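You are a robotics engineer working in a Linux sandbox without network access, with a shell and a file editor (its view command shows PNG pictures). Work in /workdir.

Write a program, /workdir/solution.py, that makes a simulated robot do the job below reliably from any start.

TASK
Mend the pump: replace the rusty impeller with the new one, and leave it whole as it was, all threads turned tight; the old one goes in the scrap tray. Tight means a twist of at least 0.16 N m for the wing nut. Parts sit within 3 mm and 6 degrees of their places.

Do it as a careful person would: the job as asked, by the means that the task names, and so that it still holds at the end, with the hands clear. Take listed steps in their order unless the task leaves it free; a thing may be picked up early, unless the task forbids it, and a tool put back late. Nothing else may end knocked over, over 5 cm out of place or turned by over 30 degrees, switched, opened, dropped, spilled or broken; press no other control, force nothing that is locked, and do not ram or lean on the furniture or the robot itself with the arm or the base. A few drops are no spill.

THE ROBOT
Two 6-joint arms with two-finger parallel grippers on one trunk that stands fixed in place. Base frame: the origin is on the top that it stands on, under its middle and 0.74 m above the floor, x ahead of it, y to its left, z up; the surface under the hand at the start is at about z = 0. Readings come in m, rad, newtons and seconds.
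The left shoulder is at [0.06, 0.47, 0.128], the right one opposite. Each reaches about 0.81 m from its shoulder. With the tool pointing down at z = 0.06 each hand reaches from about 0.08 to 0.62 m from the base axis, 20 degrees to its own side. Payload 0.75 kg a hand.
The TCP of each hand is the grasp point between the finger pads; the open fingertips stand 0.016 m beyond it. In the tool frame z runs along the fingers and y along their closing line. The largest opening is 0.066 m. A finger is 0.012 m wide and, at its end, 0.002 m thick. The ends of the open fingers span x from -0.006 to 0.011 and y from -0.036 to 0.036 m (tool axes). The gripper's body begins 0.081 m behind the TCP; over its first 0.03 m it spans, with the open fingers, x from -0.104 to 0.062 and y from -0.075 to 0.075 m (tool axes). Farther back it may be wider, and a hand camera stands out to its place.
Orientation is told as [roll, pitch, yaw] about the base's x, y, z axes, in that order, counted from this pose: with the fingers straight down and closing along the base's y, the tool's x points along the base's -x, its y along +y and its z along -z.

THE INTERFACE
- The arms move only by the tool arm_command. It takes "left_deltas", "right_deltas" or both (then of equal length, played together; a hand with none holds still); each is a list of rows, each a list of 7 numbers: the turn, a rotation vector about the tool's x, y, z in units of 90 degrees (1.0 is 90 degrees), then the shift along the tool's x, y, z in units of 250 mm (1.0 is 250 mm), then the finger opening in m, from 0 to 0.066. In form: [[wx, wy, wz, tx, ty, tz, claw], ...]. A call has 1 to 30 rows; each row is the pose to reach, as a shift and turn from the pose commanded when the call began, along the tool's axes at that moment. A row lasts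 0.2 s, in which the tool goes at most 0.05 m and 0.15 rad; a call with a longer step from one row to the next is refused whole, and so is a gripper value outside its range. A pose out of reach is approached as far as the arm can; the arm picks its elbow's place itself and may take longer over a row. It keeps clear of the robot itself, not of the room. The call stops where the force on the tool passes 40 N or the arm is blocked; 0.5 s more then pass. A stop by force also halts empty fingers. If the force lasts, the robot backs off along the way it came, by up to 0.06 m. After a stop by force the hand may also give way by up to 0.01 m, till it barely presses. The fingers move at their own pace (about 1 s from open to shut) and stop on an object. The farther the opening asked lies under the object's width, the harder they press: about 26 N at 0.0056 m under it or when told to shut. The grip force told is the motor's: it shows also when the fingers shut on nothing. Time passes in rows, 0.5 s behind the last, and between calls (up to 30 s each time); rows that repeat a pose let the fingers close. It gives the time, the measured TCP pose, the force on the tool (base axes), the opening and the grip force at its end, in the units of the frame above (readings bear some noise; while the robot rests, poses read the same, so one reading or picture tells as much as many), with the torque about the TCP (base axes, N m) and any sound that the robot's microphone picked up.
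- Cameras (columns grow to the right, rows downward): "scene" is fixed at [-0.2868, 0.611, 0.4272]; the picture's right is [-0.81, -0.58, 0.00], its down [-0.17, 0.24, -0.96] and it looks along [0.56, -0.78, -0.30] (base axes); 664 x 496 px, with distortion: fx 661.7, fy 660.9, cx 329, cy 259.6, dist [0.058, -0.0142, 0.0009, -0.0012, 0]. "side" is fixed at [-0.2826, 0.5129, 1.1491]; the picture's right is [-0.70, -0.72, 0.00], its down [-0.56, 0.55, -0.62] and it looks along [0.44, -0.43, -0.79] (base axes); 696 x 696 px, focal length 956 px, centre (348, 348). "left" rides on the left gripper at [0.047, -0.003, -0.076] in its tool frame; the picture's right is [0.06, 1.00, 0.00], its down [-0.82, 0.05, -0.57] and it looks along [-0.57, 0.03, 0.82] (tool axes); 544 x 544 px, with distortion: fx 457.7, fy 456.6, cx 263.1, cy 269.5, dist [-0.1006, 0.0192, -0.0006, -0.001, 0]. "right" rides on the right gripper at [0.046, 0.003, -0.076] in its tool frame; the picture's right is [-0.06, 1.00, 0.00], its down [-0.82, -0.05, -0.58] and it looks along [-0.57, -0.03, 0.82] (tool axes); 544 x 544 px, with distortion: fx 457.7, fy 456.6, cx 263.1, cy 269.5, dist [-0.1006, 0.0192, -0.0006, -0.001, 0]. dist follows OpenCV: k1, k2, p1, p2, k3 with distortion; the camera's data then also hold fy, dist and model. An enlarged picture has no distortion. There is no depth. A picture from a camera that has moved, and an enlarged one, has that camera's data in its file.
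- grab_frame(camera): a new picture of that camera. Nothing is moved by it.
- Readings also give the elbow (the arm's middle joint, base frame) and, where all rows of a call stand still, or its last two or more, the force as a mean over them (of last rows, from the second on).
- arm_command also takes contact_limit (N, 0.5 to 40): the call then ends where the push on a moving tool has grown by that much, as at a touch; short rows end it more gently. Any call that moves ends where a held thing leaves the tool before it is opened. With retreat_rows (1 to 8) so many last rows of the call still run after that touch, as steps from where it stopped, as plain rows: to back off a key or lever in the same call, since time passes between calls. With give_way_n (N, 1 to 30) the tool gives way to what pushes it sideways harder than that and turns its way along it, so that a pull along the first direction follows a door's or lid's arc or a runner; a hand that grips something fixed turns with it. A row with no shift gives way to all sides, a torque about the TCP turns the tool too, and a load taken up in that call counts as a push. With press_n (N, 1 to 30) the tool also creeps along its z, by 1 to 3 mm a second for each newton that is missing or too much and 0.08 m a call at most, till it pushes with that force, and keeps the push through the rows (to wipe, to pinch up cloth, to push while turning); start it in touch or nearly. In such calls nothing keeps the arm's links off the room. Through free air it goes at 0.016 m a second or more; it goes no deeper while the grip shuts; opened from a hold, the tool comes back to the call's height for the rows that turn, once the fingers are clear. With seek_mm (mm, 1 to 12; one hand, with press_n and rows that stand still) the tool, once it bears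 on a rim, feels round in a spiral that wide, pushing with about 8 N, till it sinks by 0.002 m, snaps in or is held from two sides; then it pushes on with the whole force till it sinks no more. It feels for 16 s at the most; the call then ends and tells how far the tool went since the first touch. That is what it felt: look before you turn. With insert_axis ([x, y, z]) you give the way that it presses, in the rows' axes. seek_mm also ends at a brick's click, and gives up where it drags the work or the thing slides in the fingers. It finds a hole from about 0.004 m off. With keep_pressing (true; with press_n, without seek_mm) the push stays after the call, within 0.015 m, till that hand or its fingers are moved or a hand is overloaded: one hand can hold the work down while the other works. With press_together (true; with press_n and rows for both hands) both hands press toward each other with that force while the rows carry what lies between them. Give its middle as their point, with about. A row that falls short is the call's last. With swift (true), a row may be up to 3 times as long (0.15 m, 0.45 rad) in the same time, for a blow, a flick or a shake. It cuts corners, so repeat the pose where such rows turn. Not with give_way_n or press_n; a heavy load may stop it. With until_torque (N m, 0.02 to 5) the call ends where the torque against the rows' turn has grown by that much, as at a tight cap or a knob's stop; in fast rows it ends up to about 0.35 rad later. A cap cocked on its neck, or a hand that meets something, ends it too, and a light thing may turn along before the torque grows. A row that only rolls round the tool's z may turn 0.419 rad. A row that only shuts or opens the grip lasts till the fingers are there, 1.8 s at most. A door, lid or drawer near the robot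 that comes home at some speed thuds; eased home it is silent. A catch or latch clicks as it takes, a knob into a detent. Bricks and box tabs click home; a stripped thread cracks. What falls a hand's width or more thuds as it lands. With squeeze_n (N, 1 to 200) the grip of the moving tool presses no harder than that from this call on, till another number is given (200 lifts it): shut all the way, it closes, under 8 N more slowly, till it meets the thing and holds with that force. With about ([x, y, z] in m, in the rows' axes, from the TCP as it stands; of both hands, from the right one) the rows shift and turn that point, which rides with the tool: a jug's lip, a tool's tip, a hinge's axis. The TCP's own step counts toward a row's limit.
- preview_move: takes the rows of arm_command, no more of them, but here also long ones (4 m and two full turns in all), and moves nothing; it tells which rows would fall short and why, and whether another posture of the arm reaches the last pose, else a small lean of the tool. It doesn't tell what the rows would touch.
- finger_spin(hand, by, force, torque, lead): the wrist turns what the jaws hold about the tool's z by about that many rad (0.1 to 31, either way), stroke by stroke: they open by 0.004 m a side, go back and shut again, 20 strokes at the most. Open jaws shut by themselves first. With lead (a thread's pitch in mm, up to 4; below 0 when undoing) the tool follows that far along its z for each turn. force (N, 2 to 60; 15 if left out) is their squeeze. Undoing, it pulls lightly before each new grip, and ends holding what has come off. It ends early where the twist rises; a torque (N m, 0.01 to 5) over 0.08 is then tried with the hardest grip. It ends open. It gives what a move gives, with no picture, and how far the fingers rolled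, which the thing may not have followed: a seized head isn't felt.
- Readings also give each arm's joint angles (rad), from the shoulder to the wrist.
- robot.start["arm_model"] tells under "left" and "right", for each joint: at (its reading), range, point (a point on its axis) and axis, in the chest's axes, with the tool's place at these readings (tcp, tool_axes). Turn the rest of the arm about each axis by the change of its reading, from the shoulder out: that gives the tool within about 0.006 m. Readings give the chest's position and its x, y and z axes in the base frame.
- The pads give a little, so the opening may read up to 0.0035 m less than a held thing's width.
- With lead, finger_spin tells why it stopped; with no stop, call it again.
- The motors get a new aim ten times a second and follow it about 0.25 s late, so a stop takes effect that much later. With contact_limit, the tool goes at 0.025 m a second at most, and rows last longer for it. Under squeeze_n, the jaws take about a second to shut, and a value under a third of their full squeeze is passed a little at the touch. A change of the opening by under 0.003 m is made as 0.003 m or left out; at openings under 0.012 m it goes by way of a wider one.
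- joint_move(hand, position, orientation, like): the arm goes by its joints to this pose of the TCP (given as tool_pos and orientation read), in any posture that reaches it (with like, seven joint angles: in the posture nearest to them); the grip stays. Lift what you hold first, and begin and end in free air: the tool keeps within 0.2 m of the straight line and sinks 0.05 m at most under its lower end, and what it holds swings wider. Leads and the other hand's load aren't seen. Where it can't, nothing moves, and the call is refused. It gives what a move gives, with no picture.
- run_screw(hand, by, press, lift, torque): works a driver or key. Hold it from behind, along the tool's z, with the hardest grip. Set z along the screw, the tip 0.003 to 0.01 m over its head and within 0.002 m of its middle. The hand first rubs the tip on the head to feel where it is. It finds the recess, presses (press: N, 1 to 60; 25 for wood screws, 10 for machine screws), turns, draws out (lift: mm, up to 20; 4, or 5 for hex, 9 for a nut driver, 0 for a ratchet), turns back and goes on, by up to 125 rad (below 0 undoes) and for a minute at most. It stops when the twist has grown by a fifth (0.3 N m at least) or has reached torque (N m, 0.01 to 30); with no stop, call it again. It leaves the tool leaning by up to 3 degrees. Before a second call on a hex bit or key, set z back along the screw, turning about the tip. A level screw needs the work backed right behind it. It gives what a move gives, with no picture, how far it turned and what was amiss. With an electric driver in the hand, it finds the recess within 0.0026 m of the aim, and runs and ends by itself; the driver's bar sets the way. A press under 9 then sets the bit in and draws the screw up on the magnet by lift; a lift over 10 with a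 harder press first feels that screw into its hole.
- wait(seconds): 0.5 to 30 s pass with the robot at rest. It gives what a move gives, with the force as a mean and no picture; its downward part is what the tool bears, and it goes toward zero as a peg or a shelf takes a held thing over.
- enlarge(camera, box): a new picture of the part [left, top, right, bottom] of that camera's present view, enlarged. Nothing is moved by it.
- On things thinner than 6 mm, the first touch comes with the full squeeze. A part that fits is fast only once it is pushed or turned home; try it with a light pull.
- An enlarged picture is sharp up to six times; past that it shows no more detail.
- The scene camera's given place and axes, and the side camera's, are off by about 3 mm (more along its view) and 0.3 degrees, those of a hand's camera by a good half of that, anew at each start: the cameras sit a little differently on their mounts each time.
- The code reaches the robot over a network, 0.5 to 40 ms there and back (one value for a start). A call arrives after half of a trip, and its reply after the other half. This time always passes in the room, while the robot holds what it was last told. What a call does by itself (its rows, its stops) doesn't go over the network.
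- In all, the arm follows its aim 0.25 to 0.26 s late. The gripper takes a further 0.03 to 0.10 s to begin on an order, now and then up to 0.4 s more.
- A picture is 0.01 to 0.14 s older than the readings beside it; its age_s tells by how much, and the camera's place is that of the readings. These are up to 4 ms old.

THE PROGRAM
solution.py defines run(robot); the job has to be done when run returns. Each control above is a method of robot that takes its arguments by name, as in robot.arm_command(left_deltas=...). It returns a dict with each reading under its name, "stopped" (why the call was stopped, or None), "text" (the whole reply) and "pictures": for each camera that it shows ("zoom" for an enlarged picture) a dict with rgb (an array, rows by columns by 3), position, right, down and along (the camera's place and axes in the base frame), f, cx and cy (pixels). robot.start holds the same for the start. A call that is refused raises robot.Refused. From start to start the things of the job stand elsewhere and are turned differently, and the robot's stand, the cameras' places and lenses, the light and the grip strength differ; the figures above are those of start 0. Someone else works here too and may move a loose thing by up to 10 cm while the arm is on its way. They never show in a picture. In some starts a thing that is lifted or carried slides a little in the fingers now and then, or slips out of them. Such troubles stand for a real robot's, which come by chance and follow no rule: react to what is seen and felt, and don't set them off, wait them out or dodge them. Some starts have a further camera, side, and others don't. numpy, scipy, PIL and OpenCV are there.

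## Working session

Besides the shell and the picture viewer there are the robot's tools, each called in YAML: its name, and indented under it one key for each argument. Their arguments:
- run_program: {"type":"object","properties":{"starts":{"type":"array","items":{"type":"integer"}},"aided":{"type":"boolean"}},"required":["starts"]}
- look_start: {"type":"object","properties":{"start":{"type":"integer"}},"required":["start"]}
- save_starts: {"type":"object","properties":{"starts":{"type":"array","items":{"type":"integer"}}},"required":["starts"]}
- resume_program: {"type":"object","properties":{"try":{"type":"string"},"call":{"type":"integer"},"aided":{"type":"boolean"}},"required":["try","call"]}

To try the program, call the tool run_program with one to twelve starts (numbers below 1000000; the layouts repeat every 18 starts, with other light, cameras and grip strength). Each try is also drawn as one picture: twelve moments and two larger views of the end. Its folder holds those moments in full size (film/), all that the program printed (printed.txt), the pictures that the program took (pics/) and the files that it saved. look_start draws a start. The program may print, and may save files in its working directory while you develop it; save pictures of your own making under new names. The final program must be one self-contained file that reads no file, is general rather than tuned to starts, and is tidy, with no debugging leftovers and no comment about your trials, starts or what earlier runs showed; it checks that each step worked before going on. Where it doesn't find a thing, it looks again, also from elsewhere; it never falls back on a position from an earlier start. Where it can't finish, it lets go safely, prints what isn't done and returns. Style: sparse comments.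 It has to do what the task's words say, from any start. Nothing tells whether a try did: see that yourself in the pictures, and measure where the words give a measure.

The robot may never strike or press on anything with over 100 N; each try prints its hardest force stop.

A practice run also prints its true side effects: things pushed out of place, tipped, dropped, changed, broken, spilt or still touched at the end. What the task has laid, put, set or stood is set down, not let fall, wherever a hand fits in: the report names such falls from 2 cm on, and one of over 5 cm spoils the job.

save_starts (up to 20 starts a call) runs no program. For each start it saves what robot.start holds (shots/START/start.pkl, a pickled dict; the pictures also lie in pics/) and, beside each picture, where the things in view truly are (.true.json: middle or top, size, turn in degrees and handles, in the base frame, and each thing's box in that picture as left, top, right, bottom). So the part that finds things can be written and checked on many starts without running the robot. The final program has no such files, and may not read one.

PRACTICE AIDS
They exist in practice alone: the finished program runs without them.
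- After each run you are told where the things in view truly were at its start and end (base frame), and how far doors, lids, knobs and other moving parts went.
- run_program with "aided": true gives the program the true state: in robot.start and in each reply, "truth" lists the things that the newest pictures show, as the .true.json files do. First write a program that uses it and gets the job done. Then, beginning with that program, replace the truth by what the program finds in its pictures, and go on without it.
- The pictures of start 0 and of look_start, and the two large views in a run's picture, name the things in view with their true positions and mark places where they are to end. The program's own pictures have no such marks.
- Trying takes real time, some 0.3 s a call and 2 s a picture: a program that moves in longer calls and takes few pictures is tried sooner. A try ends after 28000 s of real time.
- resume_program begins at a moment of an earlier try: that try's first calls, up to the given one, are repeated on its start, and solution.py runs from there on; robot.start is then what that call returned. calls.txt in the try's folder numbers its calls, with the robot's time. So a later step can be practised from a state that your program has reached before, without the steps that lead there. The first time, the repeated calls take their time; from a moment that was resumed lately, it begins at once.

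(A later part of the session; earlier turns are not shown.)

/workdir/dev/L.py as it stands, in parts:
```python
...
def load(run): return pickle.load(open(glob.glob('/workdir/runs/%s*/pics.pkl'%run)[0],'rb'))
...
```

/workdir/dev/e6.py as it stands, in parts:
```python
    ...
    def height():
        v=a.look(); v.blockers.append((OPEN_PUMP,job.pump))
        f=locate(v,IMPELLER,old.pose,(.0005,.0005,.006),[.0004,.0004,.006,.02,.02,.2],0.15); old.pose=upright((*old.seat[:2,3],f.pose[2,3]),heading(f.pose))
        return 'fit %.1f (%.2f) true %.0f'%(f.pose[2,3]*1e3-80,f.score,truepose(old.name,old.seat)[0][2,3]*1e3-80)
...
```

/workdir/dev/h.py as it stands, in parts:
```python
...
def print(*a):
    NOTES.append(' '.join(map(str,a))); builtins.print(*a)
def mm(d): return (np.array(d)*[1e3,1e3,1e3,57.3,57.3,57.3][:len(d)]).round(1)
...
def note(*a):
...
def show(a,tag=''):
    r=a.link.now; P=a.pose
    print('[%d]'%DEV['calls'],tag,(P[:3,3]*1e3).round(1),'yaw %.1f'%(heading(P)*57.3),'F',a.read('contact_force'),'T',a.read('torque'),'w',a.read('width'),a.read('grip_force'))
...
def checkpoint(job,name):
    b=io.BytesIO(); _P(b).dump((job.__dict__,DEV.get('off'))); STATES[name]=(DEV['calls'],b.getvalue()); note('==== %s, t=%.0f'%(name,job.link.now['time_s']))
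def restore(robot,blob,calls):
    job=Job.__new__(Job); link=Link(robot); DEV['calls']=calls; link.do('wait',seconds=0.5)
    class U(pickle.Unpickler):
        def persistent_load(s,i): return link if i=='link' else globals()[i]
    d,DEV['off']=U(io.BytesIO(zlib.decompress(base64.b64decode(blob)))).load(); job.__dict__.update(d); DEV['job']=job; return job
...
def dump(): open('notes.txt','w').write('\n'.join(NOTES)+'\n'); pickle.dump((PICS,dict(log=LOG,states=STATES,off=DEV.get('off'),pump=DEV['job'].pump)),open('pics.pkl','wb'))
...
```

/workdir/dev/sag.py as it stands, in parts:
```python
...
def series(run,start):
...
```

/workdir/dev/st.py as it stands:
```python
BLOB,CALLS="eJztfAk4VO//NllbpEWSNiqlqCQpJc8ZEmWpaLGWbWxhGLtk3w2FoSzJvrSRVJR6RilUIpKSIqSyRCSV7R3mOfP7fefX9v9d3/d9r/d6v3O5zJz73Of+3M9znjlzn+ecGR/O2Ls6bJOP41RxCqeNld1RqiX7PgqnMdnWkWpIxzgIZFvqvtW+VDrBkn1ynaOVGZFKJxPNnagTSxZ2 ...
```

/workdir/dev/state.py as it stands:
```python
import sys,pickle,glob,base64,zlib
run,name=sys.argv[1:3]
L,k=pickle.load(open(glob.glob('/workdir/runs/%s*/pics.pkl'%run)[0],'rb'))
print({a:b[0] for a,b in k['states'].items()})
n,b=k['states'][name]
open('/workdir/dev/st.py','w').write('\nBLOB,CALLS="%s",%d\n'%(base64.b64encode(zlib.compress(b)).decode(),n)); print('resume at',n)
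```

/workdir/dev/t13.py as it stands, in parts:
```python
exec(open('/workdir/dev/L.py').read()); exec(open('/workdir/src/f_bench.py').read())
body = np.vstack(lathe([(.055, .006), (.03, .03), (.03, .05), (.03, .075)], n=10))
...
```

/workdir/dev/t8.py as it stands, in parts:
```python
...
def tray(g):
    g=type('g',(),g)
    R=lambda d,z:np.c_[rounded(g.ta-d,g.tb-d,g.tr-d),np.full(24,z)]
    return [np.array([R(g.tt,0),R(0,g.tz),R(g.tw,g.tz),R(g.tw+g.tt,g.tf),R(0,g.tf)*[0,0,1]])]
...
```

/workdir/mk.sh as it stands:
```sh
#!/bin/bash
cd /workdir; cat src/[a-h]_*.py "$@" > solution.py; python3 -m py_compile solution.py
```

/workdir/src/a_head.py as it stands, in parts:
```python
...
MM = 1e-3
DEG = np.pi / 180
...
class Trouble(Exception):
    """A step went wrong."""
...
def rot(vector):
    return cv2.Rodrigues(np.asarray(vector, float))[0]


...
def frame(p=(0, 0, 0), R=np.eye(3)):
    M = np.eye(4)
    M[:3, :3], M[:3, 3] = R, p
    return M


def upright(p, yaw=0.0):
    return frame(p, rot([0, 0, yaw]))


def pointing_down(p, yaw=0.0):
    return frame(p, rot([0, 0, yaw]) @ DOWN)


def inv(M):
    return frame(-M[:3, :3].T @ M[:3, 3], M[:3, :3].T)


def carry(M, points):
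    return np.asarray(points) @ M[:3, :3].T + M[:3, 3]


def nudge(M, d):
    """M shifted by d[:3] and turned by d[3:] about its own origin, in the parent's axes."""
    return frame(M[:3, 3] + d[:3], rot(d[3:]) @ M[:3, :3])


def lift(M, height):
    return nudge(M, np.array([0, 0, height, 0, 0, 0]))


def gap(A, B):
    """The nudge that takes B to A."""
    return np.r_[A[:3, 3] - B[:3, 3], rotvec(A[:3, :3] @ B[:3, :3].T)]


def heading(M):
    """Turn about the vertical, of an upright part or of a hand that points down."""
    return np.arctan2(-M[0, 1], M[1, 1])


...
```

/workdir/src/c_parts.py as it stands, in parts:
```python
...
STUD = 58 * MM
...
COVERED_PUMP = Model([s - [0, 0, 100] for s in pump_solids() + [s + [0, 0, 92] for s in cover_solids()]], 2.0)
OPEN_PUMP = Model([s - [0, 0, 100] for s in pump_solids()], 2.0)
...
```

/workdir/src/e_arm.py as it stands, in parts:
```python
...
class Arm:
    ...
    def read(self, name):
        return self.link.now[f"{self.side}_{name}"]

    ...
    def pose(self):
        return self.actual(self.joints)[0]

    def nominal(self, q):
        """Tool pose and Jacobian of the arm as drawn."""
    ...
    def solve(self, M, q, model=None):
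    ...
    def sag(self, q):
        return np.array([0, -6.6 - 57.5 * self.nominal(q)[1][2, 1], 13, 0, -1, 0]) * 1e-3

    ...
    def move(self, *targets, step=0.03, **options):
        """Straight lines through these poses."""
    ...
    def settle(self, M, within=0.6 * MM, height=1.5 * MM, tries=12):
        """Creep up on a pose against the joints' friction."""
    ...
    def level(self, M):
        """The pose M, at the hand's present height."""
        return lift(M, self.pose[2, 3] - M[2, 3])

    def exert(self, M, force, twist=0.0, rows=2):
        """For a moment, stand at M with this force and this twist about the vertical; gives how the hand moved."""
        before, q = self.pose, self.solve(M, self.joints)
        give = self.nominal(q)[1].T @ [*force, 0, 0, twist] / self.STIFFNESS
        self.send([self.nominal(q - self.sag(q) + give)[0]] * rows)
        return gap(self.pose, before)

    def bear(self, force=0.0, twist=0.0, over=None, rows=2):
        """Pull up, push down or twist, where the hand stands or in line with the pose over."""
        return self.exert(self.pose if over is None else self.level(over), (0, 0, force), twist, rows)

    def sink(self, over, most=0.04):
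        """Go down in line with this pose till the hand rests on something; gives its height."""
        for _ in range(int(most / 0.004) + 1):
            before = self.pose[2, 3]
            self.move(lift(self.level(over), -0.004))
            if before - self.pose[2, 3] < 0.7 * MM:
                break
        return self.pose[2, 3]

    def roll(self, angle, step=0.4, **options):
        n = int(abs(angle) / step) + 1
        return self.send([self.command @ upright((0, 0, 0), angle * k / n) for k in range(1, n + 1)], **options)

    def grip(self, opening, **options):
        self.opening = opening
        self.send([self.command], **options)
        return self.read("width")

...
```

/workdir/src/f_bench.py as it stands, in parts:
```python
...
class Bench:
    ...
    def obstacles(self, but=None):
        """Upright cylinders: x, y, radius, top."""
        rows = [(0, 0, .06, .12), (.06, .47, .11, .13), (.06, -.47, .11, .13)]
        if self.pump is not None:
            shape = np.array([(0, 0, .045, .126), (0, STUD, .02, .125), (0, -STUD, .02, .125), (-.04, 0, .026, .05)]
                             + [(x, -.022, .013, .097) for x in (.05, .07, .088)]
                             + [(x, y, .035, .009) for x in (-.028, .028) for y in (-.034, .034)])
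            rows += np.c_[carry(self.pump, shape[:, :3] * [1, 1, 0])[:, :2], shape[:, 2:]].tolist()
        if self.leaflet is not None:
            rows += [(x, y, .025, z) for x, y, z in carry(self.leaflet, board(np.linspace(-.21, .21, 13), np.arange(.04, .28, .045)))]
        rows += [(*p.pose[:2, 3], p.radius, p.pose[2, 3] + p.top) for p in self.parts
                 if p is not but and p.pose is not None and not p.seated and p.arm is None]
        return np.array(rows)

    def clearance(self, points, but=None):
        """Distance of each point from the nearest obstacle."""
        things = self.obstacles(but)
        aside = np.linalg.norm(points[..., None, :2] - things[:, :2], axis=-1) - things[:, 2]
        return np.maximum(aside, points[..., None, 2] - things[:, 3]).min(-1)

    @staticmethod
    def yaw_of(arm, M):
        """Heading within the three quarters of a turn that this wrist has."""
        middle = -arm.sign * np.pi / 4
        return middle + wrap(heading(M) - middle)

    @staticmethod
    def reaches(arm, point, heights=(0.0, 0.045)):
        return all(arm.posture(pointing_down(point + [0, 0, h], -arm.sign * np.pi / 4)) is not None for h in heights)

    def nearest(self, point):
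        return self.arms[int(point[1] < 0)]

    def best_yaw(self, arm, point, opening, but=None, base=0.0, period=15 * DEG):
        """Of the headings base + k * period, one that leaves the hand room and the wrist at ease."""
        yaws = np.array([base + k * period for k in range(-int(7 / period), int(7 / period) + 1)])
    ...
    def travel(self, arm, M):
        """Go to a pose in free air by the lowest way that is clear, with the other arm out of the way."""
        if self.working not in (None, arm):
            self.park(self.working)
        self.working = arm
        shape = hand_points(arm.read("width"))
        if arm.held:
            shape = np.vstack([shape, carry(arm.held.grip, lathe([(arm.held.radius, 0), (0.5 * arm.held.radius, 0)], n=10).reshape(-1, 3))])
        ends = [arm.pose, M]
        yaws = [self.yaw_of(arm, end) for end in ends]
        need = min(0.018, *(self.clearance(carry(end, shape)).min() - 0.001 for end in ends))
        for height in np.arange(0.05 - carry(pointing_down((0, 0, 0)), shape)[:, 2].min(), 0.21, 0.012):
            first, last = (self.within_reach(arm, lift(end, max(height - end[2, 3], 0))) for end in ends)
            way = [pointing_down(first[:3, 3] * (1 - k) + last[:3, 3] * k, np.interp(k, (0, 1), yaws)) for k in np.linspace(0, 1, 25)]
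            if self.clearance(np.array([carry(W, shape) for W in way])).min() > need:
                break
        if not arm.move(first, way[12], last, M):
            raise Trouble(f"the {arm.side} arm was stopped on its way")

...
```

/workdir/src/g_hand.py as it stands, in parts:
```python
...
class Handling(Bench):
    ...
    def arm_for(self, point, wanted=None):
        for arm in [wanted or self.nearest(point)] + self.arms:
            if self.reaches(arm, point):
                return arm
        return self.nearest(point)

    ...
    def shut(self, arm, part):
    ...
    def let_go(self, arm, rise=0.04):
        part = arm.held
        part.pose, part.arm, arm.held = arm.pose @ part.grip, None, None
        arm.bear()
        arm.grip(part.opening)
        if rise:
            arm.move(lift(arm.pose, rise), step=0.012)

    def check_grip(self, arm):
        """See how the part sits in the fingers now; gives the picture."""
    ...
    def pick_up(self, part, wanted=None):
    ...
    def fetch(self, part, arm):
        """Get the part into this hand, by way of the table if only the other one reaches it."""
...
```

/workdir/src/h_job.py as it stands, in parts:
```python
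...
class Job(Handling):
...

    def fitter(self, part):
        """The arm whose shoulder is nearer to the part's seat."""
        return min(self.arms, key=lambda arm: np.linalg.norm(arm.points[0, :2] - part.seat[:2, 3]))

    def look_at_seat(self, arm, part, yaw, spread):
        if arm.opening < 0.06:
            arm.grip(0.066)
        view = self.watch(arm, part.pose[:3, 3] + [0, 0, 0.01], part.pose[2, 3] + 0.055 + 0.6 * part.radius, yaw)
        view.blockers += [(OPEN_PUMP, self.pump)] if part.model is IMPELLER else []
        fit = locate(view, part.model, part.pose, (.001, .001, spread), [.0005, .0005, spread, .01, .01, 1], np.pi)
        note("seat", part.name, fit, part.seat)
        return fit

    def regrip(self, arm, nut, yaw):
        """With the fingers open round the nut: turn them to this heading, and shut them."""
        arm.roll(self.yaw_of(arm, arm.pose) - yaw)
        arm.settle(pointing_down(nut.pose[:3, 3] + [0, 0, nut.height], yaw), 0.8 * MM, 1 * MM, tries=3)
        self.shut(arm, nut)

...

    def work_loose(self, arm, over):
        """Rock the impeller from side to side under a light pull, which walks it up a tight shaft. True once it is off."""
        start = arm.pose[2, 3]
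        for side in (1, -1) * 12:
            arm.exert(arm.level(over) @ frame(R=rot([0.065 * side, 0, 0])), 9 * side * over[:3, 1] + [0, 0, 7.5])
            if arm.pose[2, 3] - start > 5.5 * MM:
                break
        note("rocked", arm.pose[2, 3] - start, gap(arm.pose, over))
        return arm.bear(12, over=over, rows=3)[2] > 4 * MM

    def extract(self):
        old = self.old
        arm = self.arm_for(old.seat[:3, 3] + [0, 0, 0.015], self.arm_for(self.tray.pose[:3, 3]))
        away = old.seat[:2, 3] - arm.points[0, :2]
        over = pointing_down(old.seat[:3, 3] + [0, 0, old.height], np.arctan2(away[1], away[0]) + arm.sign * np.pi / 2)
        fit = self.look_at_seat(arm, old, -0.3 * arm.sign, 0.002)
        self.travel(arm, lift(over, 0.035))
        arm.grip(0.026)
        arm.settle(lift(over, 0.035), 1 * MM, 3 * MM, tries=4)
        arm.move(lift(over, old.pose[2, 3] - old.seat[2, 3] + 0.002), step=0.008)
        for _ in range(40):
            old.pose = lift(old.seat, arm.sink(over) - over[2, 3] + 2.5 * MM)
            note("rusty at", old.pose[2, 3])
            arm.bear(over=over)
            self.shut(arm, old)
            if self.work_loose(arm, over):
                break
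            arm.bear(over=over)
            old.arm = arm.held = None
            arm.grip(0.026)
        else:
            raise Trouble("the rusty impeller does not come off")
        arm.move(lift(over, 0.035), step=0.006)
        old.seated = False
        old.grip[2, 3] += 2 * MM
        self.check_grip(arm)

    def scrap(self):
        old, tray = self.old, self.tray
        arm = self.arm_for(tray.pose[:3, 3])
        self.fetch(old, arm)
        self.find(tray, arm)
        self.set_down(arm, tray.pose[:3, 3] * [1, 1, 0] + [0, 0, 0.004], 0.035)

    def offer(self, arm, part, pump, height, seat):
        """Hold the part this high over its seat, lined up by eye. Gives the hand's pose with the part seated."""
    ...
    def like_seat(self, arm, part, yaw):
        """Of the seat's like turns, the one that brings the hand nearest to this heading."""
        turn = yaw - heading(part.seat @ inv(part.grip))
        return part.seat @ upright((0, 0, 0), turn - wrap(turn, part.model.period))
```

```bash
cd /workdir && cat > dev/sag2.py <<'EOF'
exec(open('/workdir/dev/sag.py').read().split("if __name__")[0])
ALL=[]
for start in (0,2,4,9,14,17):
    D,arms=series('029',start); L,k=load(f'029_start{start}'); E={e['n']:e for e in k['log']}
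    for s,d in D.items():
        a=arms[s]; rows=[]
        for x in d:
            e=E[int(x[0])]; R=e['k'][s+'_deltas']
            if len(R)<4: continue
            r1,r0=np.array(R[-1]),np.array(R[-2]); f=lambda r:frame(r[3:6]*.25,rot(r[:3]*np.pi/2))
            q=x[25:31]; M=a.nominal(q)[0]; dq=a.solve(M@inv(f(r1))@f(r0),q,a.nominal)-q
            if np.linalg.norm(r1[3:6]-r0[3:6])*250<2: continue
            rows.append(np.r_[x,-dq,start,a.sign])
        rows=np.array(rows); ALL.append(rows); txt=''
        for j in (1,2):
            m=np.abs(rows[:,34+j])>0.008; x=rows[m]
            A=np.c_[np.ones(len(x)),x[:,14],x[:,15],np.sign(x[:,34+j])]; y=x[:,1+j]
            old=y+x[:,19+j]-a.FRICTION[j]*A[:,3]
            c=np.linalg.lstsq(A,y,rcond=None)[0]; txt+=' | j%d n%d old %.1f+-%.1f  c %s e%.1f'%(j,len(x),old.mean()*1e3,old.std()*1e3,(c*1e3).round(0),(y-A@c).std()*1e3)
        print(start,s[0],txt)
X=np.vstack(ALL); pickle.dump(X,open('dev/sagX.pkl','wb'))
for j in (1,2):
    x=X[np.abs(X[:,34+j])>0.008]; y=x[:,1+j]; w=np.sign(x[:,34+j]); old=y+x[:,19+j]-a.FRICTION[j]*w
    for lo in np.arange(.1,.6,.05):
        m=(-x[:,14]>lo)&(-x[:,14]<lo+.05)
        if m.sum()>2: print(j,'%.2f'%lo,*['way %d n%d %.1f+-%.1f'%(s,(m&(w==s)).sum(),old[m&(w==s)].mean()*1e3,old[m&(w==s)].std()*1e3) for s in(1,-1) if (m&(w==s)).any()])
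EOF
python3 dev/sag2.py
```

```text
0 l  | j1 n13 old 6.6+-15.9  c [153.  63. 457.  -5.] e3.1 | j2 n3 old 1.2+-1.2  c [  5. -67. 161.   5.] e0.0
0 r  | j1 n15 old 2.4+-14.5  c [ 48.  40. 152.  -2.] e6.9 | j2 n7 old 3.5+-5.7  c [-115.  165. -632.    9.] e3.6
2 l  | j1 n14 old 5.4+-17.9  c [120.  42. 388.  -6.] e2.8 | j2 n4 old -12.4+-20.7  c [ 65.  60. 242.  30.] e0.0
2 r  | j1 n15 old 1.9+-12.8  c [ 30.  21. 115.   1.] e6.1 | j2 n7 old 5.4+-4.0  c [-11.  54. -83.  11.] e2.2
4 l  | j1 n18 old 1.9+-15.9  c [130.  42. 424.  -1.] e8.5 | j2 n7 old 1.3+-4.2  c [ -19.  100. -193.   11.] e3.3
4 r  | j1 n22 old 6.1+-13.8  c [34. 57. 77. -1.] e8.2 | j2 n11 old 5.4+-4.2  c [ 32. -36. 201.   8.] e3.7
9 l  | j1 n26 old 3.6+-13.2  c [ 29.  -8. 143.   2.] e6.0 | j2 n11 old 2.5+-4.8  c [ -58.   59. -245.   10.] e4.3
9 r  | j1 n11 old 2.3+-16.0  c [151.  67. 445.  -6.] e3.3 | j2 n3 old 2.8+-1.9  c [-23. -25.  -8.   8.] e0.0
14 l  | j1 n20 old 1.2+-15.9  c [ 45.  60. 114.  -4.] e6.6 | j2 n6 old 2.1+-3.4  c [ -26.   69. -158.   11.] e0.9
14 r  | j1 n18 old 1.0+-12.4  c [ 39.  28. 138.  -0.] e6.4 | j2 n8 old 1.2+-3.2  c [-11.  64. -92.   8.] e1.1
17 l  | j1 n25 old 3.7+-12.5  c [ 28.  19. 101.   2.] e7.5 | j2 n11 old 2.5+-3.2  c [-2.  1. 32.  8.] e3.1
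17 r  | j1 n18 old 1.4+-12.3  c [ 54.  46. 169.   1.] e7.2 | j2 n7 old 2.0+-3.5  c [ -39.    4. -108.    8.] e3.0
1 0.15 way 1 n29 -11.2+-4.6
1 0.20 way 1 n6 -2.4+-9.0 way -1 n3 5.7+-5.1
1 0.25 way 1 n13 -0.6+-4.2 way -1 n6 3.1+-3.1
1 0.30 way 1 n8 0.1+-3.9 way -1 n3 16.5+-9.4
1 0.35 way 1 n20 -5.0+-8.3 way -1 n10 13.2+-9.1
1 0.40 way 1 n14 -8.9+-7.9 way -1 n18 18.0+-5.5
1 0.45 way 1 n22 -9.4+-7.8 way -1 n26 20.7+-3.6
1 0.50 way 1 n9 -11.7+-5.9 way -1 n22 19.6+-7.1
1 0.55 way 1 n4 -0.2+-11.4 way -1 n2 23.4+-1.1
2 0.20 way 1 n2 2.2+-0.3 way -1 n2 2.6+-0.2
2 0.25 way 1 n8 4.0+-3.6 way -1 n5 4.5+-1.4
2 0.30 way 1 n4 4.7+-1.7 way -1 n2 1.7+-1.3
2 0.35 way 1 n11 4.7+-3.6 way -1 n2 4.3+-4.3
2 0.40 way 1 n10 4.0+-3.6 way -1 n2 1.5+-0.5
2 0.45 way 1 n15 3.6+-5.6 way -1 n4 -1.7+-1.5
2 0.50 way 1 n8 1.1+-4.1 way -1 n2 -2.9+-0.9
2 0.55 way 1 n7 -1.0+-4.6 way -1 n1 -47.4+-0.0
```

```bash
cd /workdir && python3 - <<'EOF'
s=open('src/e_arm.py').read()
a=s.index('    def sink('); b=s.index('    def roll(')
s=s[:a]+'''    def sink(self, over, force=7.0):
        """Go down in line with this pose till the hand rests on something; gives its height."""
        push = 5.0
        for _ in range(24):
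            if self.bear(-push, over=over)[2] < -0.5 * MM:
                continue
            if self.read("contact_force")[2] > force or push > force + 10:
                break
            push += 2.5
        return self.pose[2, 3]

'''+s[b:]
open('src/e_arm.py','w').write(s)

s=open('src/f_bench.py').read()
s=s.replace("[(0, 0, .045, .126), (0, STUD, .02, .125), (0, -STUD, .02, .125), (-.04, 0, .026, .05)]","[(0, 0, .045, .102), (0, STUD, .012, .114), (0, -STUD, .012, .114), (-.04, 0, .026, .05)]")
s=s.replace('''        rows += [(*p.pose[:2, 3], p.radius, p.pose[2, 3] + p.top) for p in self.parts
                 if p is not but and p.pose is not None and not p.seated and p.arm is None]''','''        rows += [(*p.pose[:2, 3], min(p.radius, 0.02) if p.seated else p.radius, p.pose[2, 3] + p.top)
                 for p in self.parts if p is not but and p.pose is not None and p.arm is None]''')
s=s.replace("need = min(0.018, *(self.clearance(carry(end, shape)).min() - 0.001 for end in ends))","need = np.clip(min(self.clearance(carry(end, shape)).min() for end in ends) - 0.001, 0.008, 0.018)")
open('src/f_bench.py','w').write(s)

s=open('src/h_job.py').read()
a=s.index('    def work_loose('); b=s.index('    def scrap(')
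s=s[:a]+'''    def work_loose(self, arm, over):
        """Rock the impeller from side to side under a light pull, which walks it up a tight shaft. True once it is off."""
        start, pull, shove = arm.pose[2, 3], 5.0, 8.0
        for side in (1, -1) * 12:
            rise = arm.exert(arm.level(over) @ frame(R=rot([0.065 * side, 0, 0])), shove * side * over[:3, 1] + [0, 0, pull])[2]
            pull = np.clip(pull + np.clip(0.5 - rise / MM, -1, 0.4), 2, 14)
            shove *= np.clip(24 / (np.linalg.norm(arm.read("contact_force")[:2]) + 1), 0.9, 1.03)
            if arm.pose[2, 3] - start > 5.5 * MM:
                break
        note("rocked", arm.pose[2, 3] - start, gap(arm.pose, over), pull, shove)
        for _ in range(8):
            if arm.bear(max(pull, 7) + 3, over=over)[2] < 1.5 * MM:
                return False
            if arm.pose[2, 3] > over[2, 3] + 0.024:
                return True
        return False

    def extract(self):
        old = self.old
        arm, fitter = self.arm_for(self.tray.pose[:3, 3]), self.fitter(old)
        if self.stretch(arm, old.seat) > max(self.stretch(fitter, old.seat), 0.52) + 0.02:
            arm = fitter
        away = old.seat[:2, 3] - arm.points[0, :2]
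        over = pointing_down(old.seat[:3, 3] + [0, 0, old.height], np.arctan2(away[1], away[0]) + arm.sign * np.pi / 2)
        fit = self.look_at_seat(arm, old, -0.3 * arm.sign, 0.002)
        self.travel(arm, lift(over, 0.035))
        arm.grip(0.026)
        arm.settle(lift(over, 0.035), 1 * MM, 3 * MM, tries=4)
        arm.move(lift(over, old.pose[2, 3] - old.seat[2, 3] + 0.002), step=0.008)
        for _ in range(40):
            old.pose = lift(old.seat, arm.sink(over) - over[2, 3] + 2.5 * MM)
            note("rusty at", old.pose[2, 3])
            self.shut(arm, old)
            if self.work_loose(arm, over):
                break
            arm.bear(over=over)
            old.arm = arm.held = None
            arm.grip(0.026)
        else:
            raise Trouble("the rusty impeller does not come off")
        old.seated = False
        arm.move(lift(over, 0.035), step=0.006)
        old.grip[2, 3] += 2 * MM
        self.check_grip(arm)

'''+s[b:]
s=s.replace('''    def fitter(self, part):
        """The arm whose shoulder is nearer to the part's seat."""
        return min(self.arms, key=lambda arm: np.linalg.norm(arm.points[0, :2] - part.seat[:2, 3]))
''','''    @staticmethod
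    def stretch(arm, M):
        return np.linalg.norm(arm.points[0, :2] - M[:2, 3])

    def fitter(self, part):
        """The arm whose shoulder is nearer to the part's seat."""
        return min(self.arms, key=lambda arm: self.stretch(arm, part.seat))
''')
open('src/h_job.py','w').write(s)
EOF
grep -h ' grip ' runs/029*/notes.txt | cut -c1-150 | grep -v rusty | awk '{print}' | head -70; sed -n '/==== scrapped/,$p' runs/029_start{9,14,17}/notes.txt | grep -v ' grip ' | grep -E 'pump|new imp' | cut -c1-150 | tail -12
```

```text
[138] grip left wing nut score 0.34 share 0.99 [ -0.1  -0.    0.3   0.2  -0.2 -12.4] | true [ 0.2 -0.2  0.5 -0.7  1.9 -0.1] tilt 1
[140] grip left wing nut score 0.35 share 1.00 [-0.2 -0.   0.  -0.1  0.4 -0.1] | true [-0.2 -1.1  0.7 -0.6 -0.5  0.1] tilt 0
[252] grip right wing nut score 0.44 share 0.98 [ 0.4 -0.2  0.7 -0.1 -0.3 -7.9] | true [ 0.8  0.   0.7  1.  -1.5 -0.5] tilt 1
[255] grip right wing nut score 0.44 share 0.98 [-0.5  0.   0.5  0.1  0.4  0.1] | true [-2.3 -0.7  1.5  0.3  0.3 -0.4] tilt 0
[273] grip cover score 0.42 share 0.61 [-0.3 -0.1  0.2 -0.2  0.  -0.2] | true [-0.3  0.3  0.9 -0.1 -0.  -0.4] tilt 0
[275] grip cover score 0.41 share 0.62 [ 0.  -0.  -0.1  0.1 -0.1  0.1] | true [-1.7 -0.2  0.7 -0.1 -0.1 -0.5] tilt 0
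[140] grip left wing nut score 0.43 share 0.99 [ -0.9   0.1   1.2   0.2   0.  -12. ] | true [-0.8  0.   1.2  0.1 -1.6  0.2] tilt 1
[142] grip left wing nut score 0.46 share 0.99 [-0.3  0.1  0.1  0.3  0.5 -0.1] | true [-3.1 -0.3  1.5 -0.6  0.4  0.2] tilt 1
[245] grip right wing nut score 0.38 share 0.97 [-0.   0.1  0.3 -0.  -0.5  2.4] | true [ 0.3  0.5 -0.1 -1.8 -1.9 -0.3] tilt 1
[248] grip right wing nut score 0.40 share 0.98 [-0.2  0.2  0.6 -0.3 -0.3  0.3] | true [ 0.9 -1.   0.2 -0.4  0.6 -0.5] tilt 0
[261] grip cover score 0.38 share 0.68 [ 0.2 -0.   0.4 -0.1 -0.4 -0.2] | true [-0.5  0.3  0.2 -0.4 -0.1 -0.1] tilt 0
[263] grip cover score 0.37 share 0.68 [ 0.1  0.  -0.1  0.1  0.1  0.2] | true [ 0.4 -1.1  0.8 -0.3  0.1 -0.6] tilt 0
[328] grip new impeller score 0.39 share 0.77 [ 0.3 -0.2  1.1 -0.8 -0.7 -0.4] | true [ 1.  -0.3 -0.6  0.2 -1.4  0.4] tilt 0
[330] grip new impeller score 0.35 share 0.76 [-0.6  0.2  1.   0.9 -0.3  0.9] | true [-0.2  0.2  1.1  0.7  0.7  0.4] tilt 1
[336] grip new impeller score 0.34 share 0.75 [ 0.7  0.1 -1.   1.  -0.2 -0.5] | true [ 0.3  0.  -0.3  0.9  0.7  0.3] tilt 0
[138] grip left wing nut score 0.40 share 0.97 [-0.9  0.1  1.   0.   0.1 -9.2] | true [-0.9 -0.3  1.   0.9 -1.7  0.1] tilt 1
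[140] grip left wing nut score 0.39 share 0.97 [-0.4 -0.1  0.3 -0.   0.8 -0. ] | true [-3.6 -2.   1.4 -1.2 -0.3  0.3] tilt 0
[261] grip right wing nut score 0.39 share 0.98 [-0.1 -0.2  0.6 -0.3 -0.4 -7.3] | true [ 1.   0.4  0.6  1.3 -1.2 -0.2] tilt 2
[264] grip right wing nut score 0.42 share 0.97 [ 0.  -0.  -0.2 -0.3 -0.2 -0.1] | true [ 0.6  0.2  0.2  0.  -0.3 -0.2] tilt 1
[279] grip cover score 0.39 share 0.71 [ 0.6  0.   0.3 -0.  -0.1  0. ] | true [0.3 0.4 0.8 0.4 0.  0.2] tilt 0
[281] grip cover score 0.40 share 0.71 [ 0.  -0.1 -0.1  0.1 -0.1  0.1] | true [-6.5  2.8 -0.4  0.1 -0.1  0.3] tilt 0
[383] grip new impeller score 0.38 share 0.76 [-0.   0.   0.1 -0.   0.4 -0.1] | true [ 1.  -0.1  0.9 -0.3  0.3  0.1] tilt 0
[385] grip new impeller score 0.38 share 0.75 [ 0.1 -0.1 -0.2  0.  -0.3 -0.1] | true [ 1.6 -0.1  0.7  0.2 -0.2  0. ] tilt 1
[407] grip new impeller score 0.43 share 0.78 [-0.   0.2  1.3  0.5  0.   0.3] | true [ 2.6  1.3 -0.6  0.5  0.4  0.2] tilt 0
[409] grip new impeller score 0.41 share 0.77 [ 0.4 -0.1 -0.3  0.4 -1.   0.2] | true [ 0.5  0.8 -0.   1.  -0.4  0. ] tilt 1
[417] grip new impeller score 0.41 share 0.78 [-0.1  0.1  0.4 -0.2  0.2  0.2] | true [ 0.   0.5  0.2 -0.3  0.2  0.3] tilt 1
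[147] grip left wing nut score 0.39 share 0.99 [ -0.9   0.    1.   -0.    0.3 -10.9] | true [-0.6  0.   1.7 -0.7  1.5 -0.4] tilt 1
[149] grip left wing nut score 0.41 share 0.99 [ 0.4  0.6 -1.2 -0.  -0.3 -0.1] | true [-1.3  1.1 -0.5  0.7  0.   0.3] tilt 0
[267] grip right wing nut score 0.39 share 0.97 [-0.  -0.1  0.1  0.3 -0.6 -7.4] | true [ 1.5 -0.3 -0.2  0.1 -1.6  0.2] tilt 1
[270] grip right wing nut score 0.41 share 0.97 [-0.1  0.3  0.5 -0.  -0.7 -0.1] | true [-0.   0.9 -0.3  0.1 -0.7 -0.7] tilt 0
[288] grip cover score 0.38 share 0.70 [ 0.2 -0.  -0.3 -0.1 -0.4 -0.2] | true [ 0.2  0.4 -0.3 -0.5 -0.1 -0.3] tilt 0
[290] grip cover score 0.39 share 0.70 [ 0.   0.  -0.2  0.1 -0.   0.1] | true [-0.1  0.6  1.   0.   0.1 -0.1] tilt 0
[148] grip left wing nut score 0.41 share 0.99 [ -1.7   0.1   1.2  -0.2   0.2 -11. ] | true [-1.  -0.3  1.  -2.3 -4.4  0.2] tilt 3
[150] grip left wing nut score 0.42 share 0.99 [ 0.   0.1 -0.3 -0.   0.  -0.1] | true [-0.  -1.3  0.6  0.3 -0.3  0.1] tilt 0
[259] grip right wing nut score 0.43 share 0.98 [ 0.7  0.   0.8  0.1 -0.7 -3.1] | true [ 0.2 -0.1  1.3  0.5 -0.9 -0.1] tilt 1
[262] grip right wing nut score 0.44 share 0.98 [-0.1  0.2  0.2 -0.1 -0.1 -0.1] | true [-0.4 -0.9  1.6  0.  -0.3 -0.4] tilt 1
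[280] grip cover score 0.40 share 0.68 [ 0.4  0.1 -0.2  0.2 -0.2  0.1] | true [-0.1 -0.9 -0.4 -0.4  0.1  0.1] tilt 1
[282] grip cover score 0.39 share 0.68 [ 0.  -0.  -0.1 -0.2 -0.  -0.1] | true [-1.1 -0.9  1.2 -0.4  0.1 -0.2] tilt 0
[384] grip new impeller score 0.40 share 0.75 [-0.3  0.3  0.7  0.8 -0.4  0.3] | true [-0.2  0.3 -0.3  0.3 -0.6  0.3] tilt 0
[386] grip new impeller score 0.12 share 0.73 [ 1.5  3.   3.1  1.4 -0.  -1.1] | true [10.2  4.2  3.1  0.9  0.4  5.5] tilt 42
[399] grip new impeller score 0.11 share 0.76 [-2.6 -2.4  3.   0.2  1.4 -5.4] | true [ 6.9 -0.7  1.8  1.4  1.2  3.5] tilt 54
[412] grip new impeller score 0.11 share 0.76 [-2.4 -2.1  3.1  1.6  0.1 -8.8] | true [ 7.4  0.5  2.5  1.7 -0.7  0.1] tilt 54
[141] grip left wing nut score 0.41 share 0.97 [-1.3  0.1  1.3 -0.   0.5 -9.9] | true [-0.8 -0.3  2.1  0.9  2.2 -0.2] tilt 1
[143] grip left wing nut score 0.47 share 0.97 [-0.   0.  -0.2  0.2  0.3  0. ] | true [ 0.1 -0.9  0.6  0.2  0.4  0. ] tilt 1
[254] grip right wing nut score 0.41 share 0.97 [ 0.4 -0.   0.5 -0.1 -0.6 -7.2] | true [ 0.3  0.5  0.4  1.5 -1.9 -0.5] tilt 2
[257] grip right wing nut score 0.42 share 0.97 [-0.1 -0.   0.2  0.1 -0.6  0.1] | true [-1.2 -0.   1.1  0.4 -0.7 -0.2] tilt 1
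[273] grip cover score 0.39 share 0.69 [ 0.   0.1 -0.4 -0.2 -0.3 -0.5] | true [ 0.4 -0.1 -0.4  0.1 -0.3 -0.7] tilt 0
[275] grip cover score 0.40 share 0.70 [ 0.  -0.   0.   0.2  0.2  0.3] | true [-3.9  2.2  0.8  0.1  0.2  0.2] tilt 0
[345] grip new impeller score 0.41 share 0.76 [ 0.2  0.   0.6  0.2 -0.2 -0.1] | true [-0.1 -1.3  0.7  0.2 -0.5  0.5] tilt 0
[347] grip new impeller score 0.43 share 0.76 [-0.2  0.1  0.1  0.7  0.  -0.1] | true [ 0.2  0.2  0.4  0.8 -0.6  0.4] tilt 0
[356] grip new impeller score 0.44 share 0.76 [-0.1  0.   0.1 -0.4  0.1  0.1] | true [ 0.   0.8  0.3 -0.2  0.2  1. ] tilt 1
[320] inspect new impeller score 0.40 share 1.00 [ 1.4 -0.6 -0.4 -0.   0.   3.7] | true [ 2.  -0.9 -1.3 -0.   0.  -0.3] tilt 0
[326] shut new impeller 0.0171
[330] pump pump score 0.39 share 0.54 [ 0.2 -0.1  0.4 -0.1 -0.1 -0. ]
[336] pump pump score 0.42 share 0.55 [ 0.2 -0.1  0.4 -0.  -0.1 -0.1]
[33] inspect new impeller score 0.42 share 1.00 [  1.8   1.4   0.9  -0.    0.  -14. ] | true [ 3.8  2.4  0.9 -0.   0.   0. ] tilt 0
[375] inspect new impeller score 0.41 share 1.00 [ -0.1   0.2   0.1  -0.    0.  -13.9] | true [ 0.6  0.   1.  -0.   0.   0.1] tilt 0
[381] shut new impeller 0.0174
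[387] set down new impeller [ 0.5  2.6  0.4  0.2 -0.1 -0.1]
[394] inspect new impeller score 0.41 share 1.00 [ 1.1  1.2 -0.9 -0.   0.  31. ] | true [ 2.6  1.4 -0.9 -0.   0.   1. ] tilt 0
[405] shut new impeller 0.0171
[409] pump pump score 0.45 share 0.33 [ 0.3  0.6  0.4 -0.   0.  -0.1]
[417] pump pump score 0.44 share 0.34 [ 0.2  0.2  0.6  0.  -0.  -0.1]
```

```bash
cd /workdir && cat > dev/e9.py <<'EOF'
@guarded
def run(robot):
    job=restore(robot,BLOB,CALLS); new=job.new; a=new.arm; a.stopped=None
    seat=job.like_seat(a,new,-0.3*a.sign)
    for dx,dy,dyaw in [(0,0,0),(1,0,0),(0,1,0),(-1,0,0),(0,-1,0),(1.7,0,0),(0,-1.7,0),(2.5,0,0),(0,0,8),(0,0,14),(0,0,22)]:
        goal=job.offer(a,new,OPEN_PUMP,0.019,seat); G=nudge(goal,np.array([dx*MM,dy*MM,0,0,0,dyaw*DEG])); a.settle(lift(G,0.018),0.3*MM); e0=gap(a.pose,goal); out=[]
        for k in range(5):
            a.bear(-6,over=G); out.append('%.1f/%.0f'%((a.pose[2,3]-goal[2,3])*1e3,a.read('contact_force')[2]))
            if a.pose[2,3]-goal[2,3]<0.011: break
        print(dx,dy,dyaw,mm(e0),*out,mm(gap(a.pose,goal)))
        a.move(lift(goal,0.022),step=0.005)
        if a.pose[2,3]-goal[2,3]<0.016: show(a,'stuck'); break
EOF
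python3 dev/state.py 029_start9 new && ./mk.sh dev/h.py dev/st.py dev/e9.py
```

```text
{'ready': 36, 'left wing nut': 148, 'right wing nut': 262, 'open': 280, 'out': 324, 'scrapped': 333, 'new': 345, 'offered': 362}
resume at 345
```

resume_program:
  try: "029_start9"
  call: 345
  aided: true

```text
start 9: the program ran to its end; ended at 655 s after 242 calls; force stops 0; side effects: cp impeller is still touched; picture: runs/030_start9/film.png
truly, at the start (base frame, m): new impeller middle [0.17, 0.108, 0.014], turned -170.0 degrees; pump cover middle [0.26, 0.047, 0.109], turned -90.0 degrees; wing nut middle [0.26, 0.105, 0.113], turned -90.0 degrees; wing nut middle [0.26, -0.011, 0.113], turned -90.0 degrees; scrap top [0.232, 0.259, 0.004], turned -109.0 degrees; scrap tray middle [0.232, 0.259, 0.014], turned -109.0 degrees; pump leaflet middle [0.509, 0.116, 0.133], turned -81.0 degrees
truly, at the end (base frame, m): new impeller middle [0.26, 0.047, 0.115], turned -30.0 degrees; pump cover middle [0.318, 0.419, 0.017], turned -76.0 degrees; wing nut middle [0.128, 0.001, 0.011], turned 36.0 degrees; wing nut middle [0.292, -0.11, 0.011], turned -82.0 degrees; rusty impeller middle [0.234, 0.257, 0.018], turned -130.0 degrees; scrap top [0.232, 0.259, 0.004], turned -109.0 degrees; scrap tray middle [0.232, 0.259, 0.014], turned -109.0 degrees; pump leaflet middle [0.509, 0.116, 0.133], turned -81.0 degrees
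0 0 0 [ 0.3  0.1 18.7 -0.1 -0.1 -0.2] 17.6/-0 17.3/2 17.0/0 16.7/6 16.7/6 [-0.2  0.4 16.7  0.3  0.  -0.3]
1 0 0 [ 1.2  0.1 18.2  0.  -0.2  0. ] 17.3/4 17.3/5 17.3/4 17.3/4 17.3/4 [ 0.2  0.2 17.3  0.1  0.1  0.1]
0 1 0 [ 0.   1.  17.1  0.2  0.1 -0.1] 16.6/-0 16.6/1 16.6/1 16.6/1 16.4/1 [-0.2  0.6 16.4 -0.  -0.  -0.2]
-1 0 0 [-1.  -0.1 17.9  0.1 -0.1 -0.1] 17.1/1 16.7/1 16.6/3 16.6/3 16.6/3 [-1.   0.3 16.6  0.1 -0.1 -0.1]
0 -1 0 [ 0.2 -1.  18.  -0.  -0.  -0. ] 17.0/1 17.0/5 17.0/4 17.0/4 16.9/5 [-0.2 -0.7 16.9  0.1  0.1 -0. ]
1.7 0 0 [ 1.7  0.2 18.1 -0.  -0.1 -0.2] 17.4/0 17.3/2 17.1/1 17.0/3 16.9/2 [ 0.6  0.4 16.9  0.1  0.3 -0.2]
0 -1.7 0 [-0.1 -1.5 18.5 -0.  -0.1 -0.2] 16.7/2 16.7/5 16.7/5 16.7/5 16.7/6 [-0.4 -0.7 16.7  0.5  0.2 -0.2]
2.5 0 0 [ 2.8 -0.5 19.2 -0.2 -0.  -0.2] 18.2/1 18.2/4 18.2/4 18.2/4 18.2/5 [ 2.6  0.8 18.2  0.3  0.1 -0.1]
0 0 8 [ 0.1 -0.2 18.3 -0.  -0.1  8. ] 16.9/1 16.4/2 16.3/2 16.2/2 16.2/4 [-0.   0.3 16.2 -0.   0.   8.1]
0 0 14 [ 0.1 -0.2 18.7  0.   0.  14. ] 18.4/0 18.0/0 16.9/0 16.7/2 16.5/5 [-0.6 -0.1 16.5 -0.   0.2 14. ]
0 0 22 [-0.  -0.2 18.4  0.1 -0.1 21.9] 17.4/0 17.2/-0 16.9/1 16.6/2 16.5/3 [-0.3 -0.6 16.5  0.1  0.1 22.1]
```

```bash
cd /workdir && cat > dev/e9.py <<'EOF'
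@guarded
def run(robot):
    job=restore(robot,BLOB,CALLS); new=job.new; a=new.arm; a.stopped=None
    seat=job.like_seat(a,new,-0.3*a.sign)
    for dx,dy,dyaw in [(0,0,0),(1.2,0,0),(0,0,9),(0,0,14),(0,-1.7,0)]:
        goal=job.offer(a,new,OPEN_PUMP,0.021,seat); G=nudge(goal,np.array([dx*MM,dy*MM,0,0,0,dyaw*DEG])); a.settle(lift(G,0.020),0.3*MM); e0=gap(a.pose,goal); out=[]; F=6
        for k in range(12):
            if a.bear(-F,over=G)[2]>-0.5*MM: F+=3
            out.append('%.1f/%.0f'%((a.pose[2,3]-goal[2,3])*1e3,a.read('contact_force')[2]))
            if a.pose[2,3]-goal[2,3]<0.011 or F>21: break
        print(dx,dy,dyaw,mm(e0),*out,mm(gap(a.pose,goal))); out=[]; F=6
        for k in range(12):
            if a.bear(F,over=G)[2]<0.5*MM: F+=3
            out.append('%.1f/%.0f'%((a.pose[2,3]-goal[2,3])*1e3,a.read('contact_force')[2]))
            if a.pose[2,3]-goal[2,3]>0.020: break
        print('   up',*out)
EOF
./mk.sh dev/h.py dev/st.py dev/e9.py
```

```text
(no output)
```

resume_program:
  try: "029_start9"
  call: 345
  aided: true

```text
start 9: the program ran to its end; ended at 602 s after 166 calls; force stops 0; side effects: cp impeller is still touched; picture: runs/031_start9/film.png
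truly, at the start (base frame, m): new impeller middle [0.17, 0.108, 0.014], turned -170.0 degrees; pump cover middle [0.26, 0.047, 0.109], turned -90.0 degrees; wing nut middle [0.26, 0.105, 0.113], turned -90.0 degrees; wing nut middle [0.26, -0.011, 0.113], turned -90.0 degrees; scrap top [0.232, 0.259, 0.004], turned -109.0 degrees; scrap tray middle [0.232, 0.259, 0.014], turned -109.0 degrees; pump leaflet middle [0.509, 0.116, 0.133], turned -81.0 degrees
truly, at the end (base frame, m): new impeller middle [0.26, 0.047, 0.103], turned -30.0 degrees; pump cover middle [0.318, 0.419, 0.017], turned -76.0 degrees; wing nut middle [0.128, 0.001, 0.011], turned 36.0 degrees; wing nut middle [0.292, -0.11, 0.011], turned -82.0 degrees; rusty impeller middle [0.234, 0.257, 0.018], turned -130.0 degrees; scrap top [0.232, 0.259, 0.004], turned -109.0 degrees; scrap tray middle [0.232, 0.259, 0.014], turned -109.0 degrees; pump leaflet middle [0.509, 0.116, 0.133], turned -81.0 degrees
0 0 0 [-0.1  0.2 20.8 -0.  -0.   0. ] 18.9/-1 18.4/0 18.1/0 16.7/6 14.8/3 14.4/7 13.1/7 13.0/9 12.1/11 11.0/11 10.8/13 [-0.6  0.3 10.8  0.2 -0.1 -0.2]
   up 11.1/-10 11.1/-7 11.1/-18 11.3/-18 11.4/-17 12.5/-19 14.2/-16 35.5/-3
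1.2 0 0 [ 1.9  1.1 20.   0.3 -0.1  0. ] 19.4/1 18.2/-0 17.8/2 16.8/8 16.7/10 14.1/8 12.8/9 12.1/8 12.0/10 10.9/11 [-0.1  0.1 10.9  0.2 -0.  -0.1]
   up 11.1/-9 11.2/-12 11.2/-15 11.3/-17 11.4/-18 11.9/-18 12.6/-19 14.6/-16 15.6/-16 36.9/-5
0 0 9 [ 0.6 -0.4 20.  -0.2 -0.1  8.8] 17.7/1 17.6/1 16.2/5 16.0/8 15.7/10 15.5/15 15.5/17 15.1/19 [-0.5  0.  15.1  0.1  0.1  8.9]
   up 15.4/-6 18.3/-4 21.1/-5
0 0 14 [-0.1  0.3 20.4  0.  -0.  14.2] 19.2/0 18.7/1 17.0/4 17.0/8 16.9/9 16.9/16 16.9/17 16.5/19 [-0.4 -0.6 16.5 -0.  -0.1 13.9]
   up 18.2/-5 18.9/-5 19.2/-5 22.5/-5
0 -1.7 0 [ 0.2 -1.7 19.9  0.  -0.1  0. ] 19.0/1 18.4/1 17.5/3 17.4/3 17.0/5 13.5/7 12.7/11 12.5/10 11.0/13 9.3/15 [-0.2 -0.3  9.3  0.6 -0.  -0.1]
   up 9.5/-7 9.5/-10 9.6/-14 9.6/-18 9.8/-19 10.1/-19 10.4/-19 11.0/-19 11.4/-21 12.7/-19 13.1/-22 18.0/-21
```

```bash
cd /workdir && python3 - <<'EOF'
s=open('src/h_job.py').read()
s=s.rstrip()+'''

    def bring(self, part):
        """Get the part into a hand that works well at its seat."""
        holder = part.arm or self.pick_up(part)
        arm = self.handy(part, holder)
        self.fetch(part, arm)
        return arm

    def push_home(self, arm, goal):
        """Push the impeller down its shaft, ever harder while it does not give, and wiggle it. True if it is home."""
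        home, push, stalls = goal[2, 3] + (self.new.grip[2, 3] - self.new.height) - 2.5 * MM, 8.0, 0
        for side in (1, -1) * 40:
            height = arm.pose[2, 3] - goal[2, 3]
            entering = height > 13.5 * MM
            wiggle = np.array([0, 0, 0.03 * stalls] if entering else [0.02 * min(stalls, 3), 0, 0]) * side
            sunk = -arm.exert(arm.level(goal) @ frame(R=rot(wiggle)), (0, 0, -push))[2]
            force = arm.read("contact_force")[2]
            note("push", arm.pose[2, 3] - home, push, force, stalls)
            if sunk > 0.4 * MM:
                stalls = 0
            elif force < (14 if entering else 31) and push < 42:
                push += 3
            elif arm.pose[2, 3] < home + 1.2 * MM:
                return True
            else:
                stalls += sunk < 0.1 * MM
                if stalls > 10:
                    break
        return False

    def fit_impeller(self):
        new = self.new
        arm = self.bring(new)
        seat = self.like_seat(arm, new, -0.3 * arm.sign)
        goal = self.offer(arm, new, OPEN_PUMP, 0.022, seat)
        done = self.push_home(arm, goal)
        note("home", done)
        self.let_go(arm)
        new.pose, new.seated = seat, True

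    def fit_cover(self):
        cover = self.cover
        arm = self.bring(cover)
        seat = cover.seat
        if abs(self.yaw_of(arm, seat @ inv(cover.grip)) + arm.sign * np.pi / 4) > 2:
            seat = self.like_seat(arm, cover, -0.3 * arm.sign)
        goal = self.offer(arm, cover, OPEN_PUMP, 0.024, seat)
        arm.move(lift(goal, 0.015), step=0.003)
        note("cover", arm.sink(goal, 10) - goal[2, 3], gap(arm.pose, goal))
        self.let_go(arm)
        cover.pose, cover.seated = seat, True
'''
s=s.replace('''    def look_at_seat(''','''    def handy(self, part, arm):
        """This arm, unless the part's seat is a long stretch for it."""
        fitter = self.fitter(part)
        return arm if self.stretch(arm, part.seat) < max(self.stretch(fitter, part.seat), 0.52) + 0.02 else fitter

    def look_at_seat(''',1)
s=s.replace('''        arm, fitter = self.arm_for(self.tray.pose[:3, 3]), self.fitter(old)
        if self.stretch(arm, old.seat) > max(self.stretch(fitter, old.seat), 0.52) + 0.02:
            arm = fitter
''','''        arm = self.handy(old, self.arm_for(self.tray.pose[:3, 3]))
''')
open('src/h_job.py','w').write(s)
EOF
cat > dev/e10.py <<'EOF'
@guarded
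def run(robot):
    job=restore(robot,BLOB,CALLS)
    for p in job.parts: p.fallen=False
    job.fit_impeller(); checkpoint(job,'impeller'); job.fit_cover(); checkpoint(job,'cover')
    nut=job.nuts[0]; a=job.bring(nut); checkpoint(job,'nut')
    yaw=-a.sign*np.pi/4+np.pi/2
    seat=nut.seat@upright((0,0,0),yaw-heading(nut.seat@inv(nut.grip)))
    goal=job.offer(a,nut,COVERED_PUMP,0.015,seat); show(a,'offered')
    a.sink(goal); show(a,'sunk'); print(mm(gap(a.pose,goal)))
    for k in range(4):
        a.bear(-5,over=goal); a.roll(np.pi); show(a,'turned'); print(' rise',mm(a.bear(11,rows=3))); 
        goal=pointing_down(a.pose[:3,3],yaw); a.bear(); job.let_go(a,0); nut.pose=upright(nut.seat[:3,3]+[0,0,nut.pose[2,3]-nut.seat[2,3]],yaw); job.regrip(a,nut,yaw); show(a,'regripped')
    checkpoint(job,'started')
EOF
./mk.sh dev/h.py dev/st.py dev/e10.py
```

```text
(no output)
```

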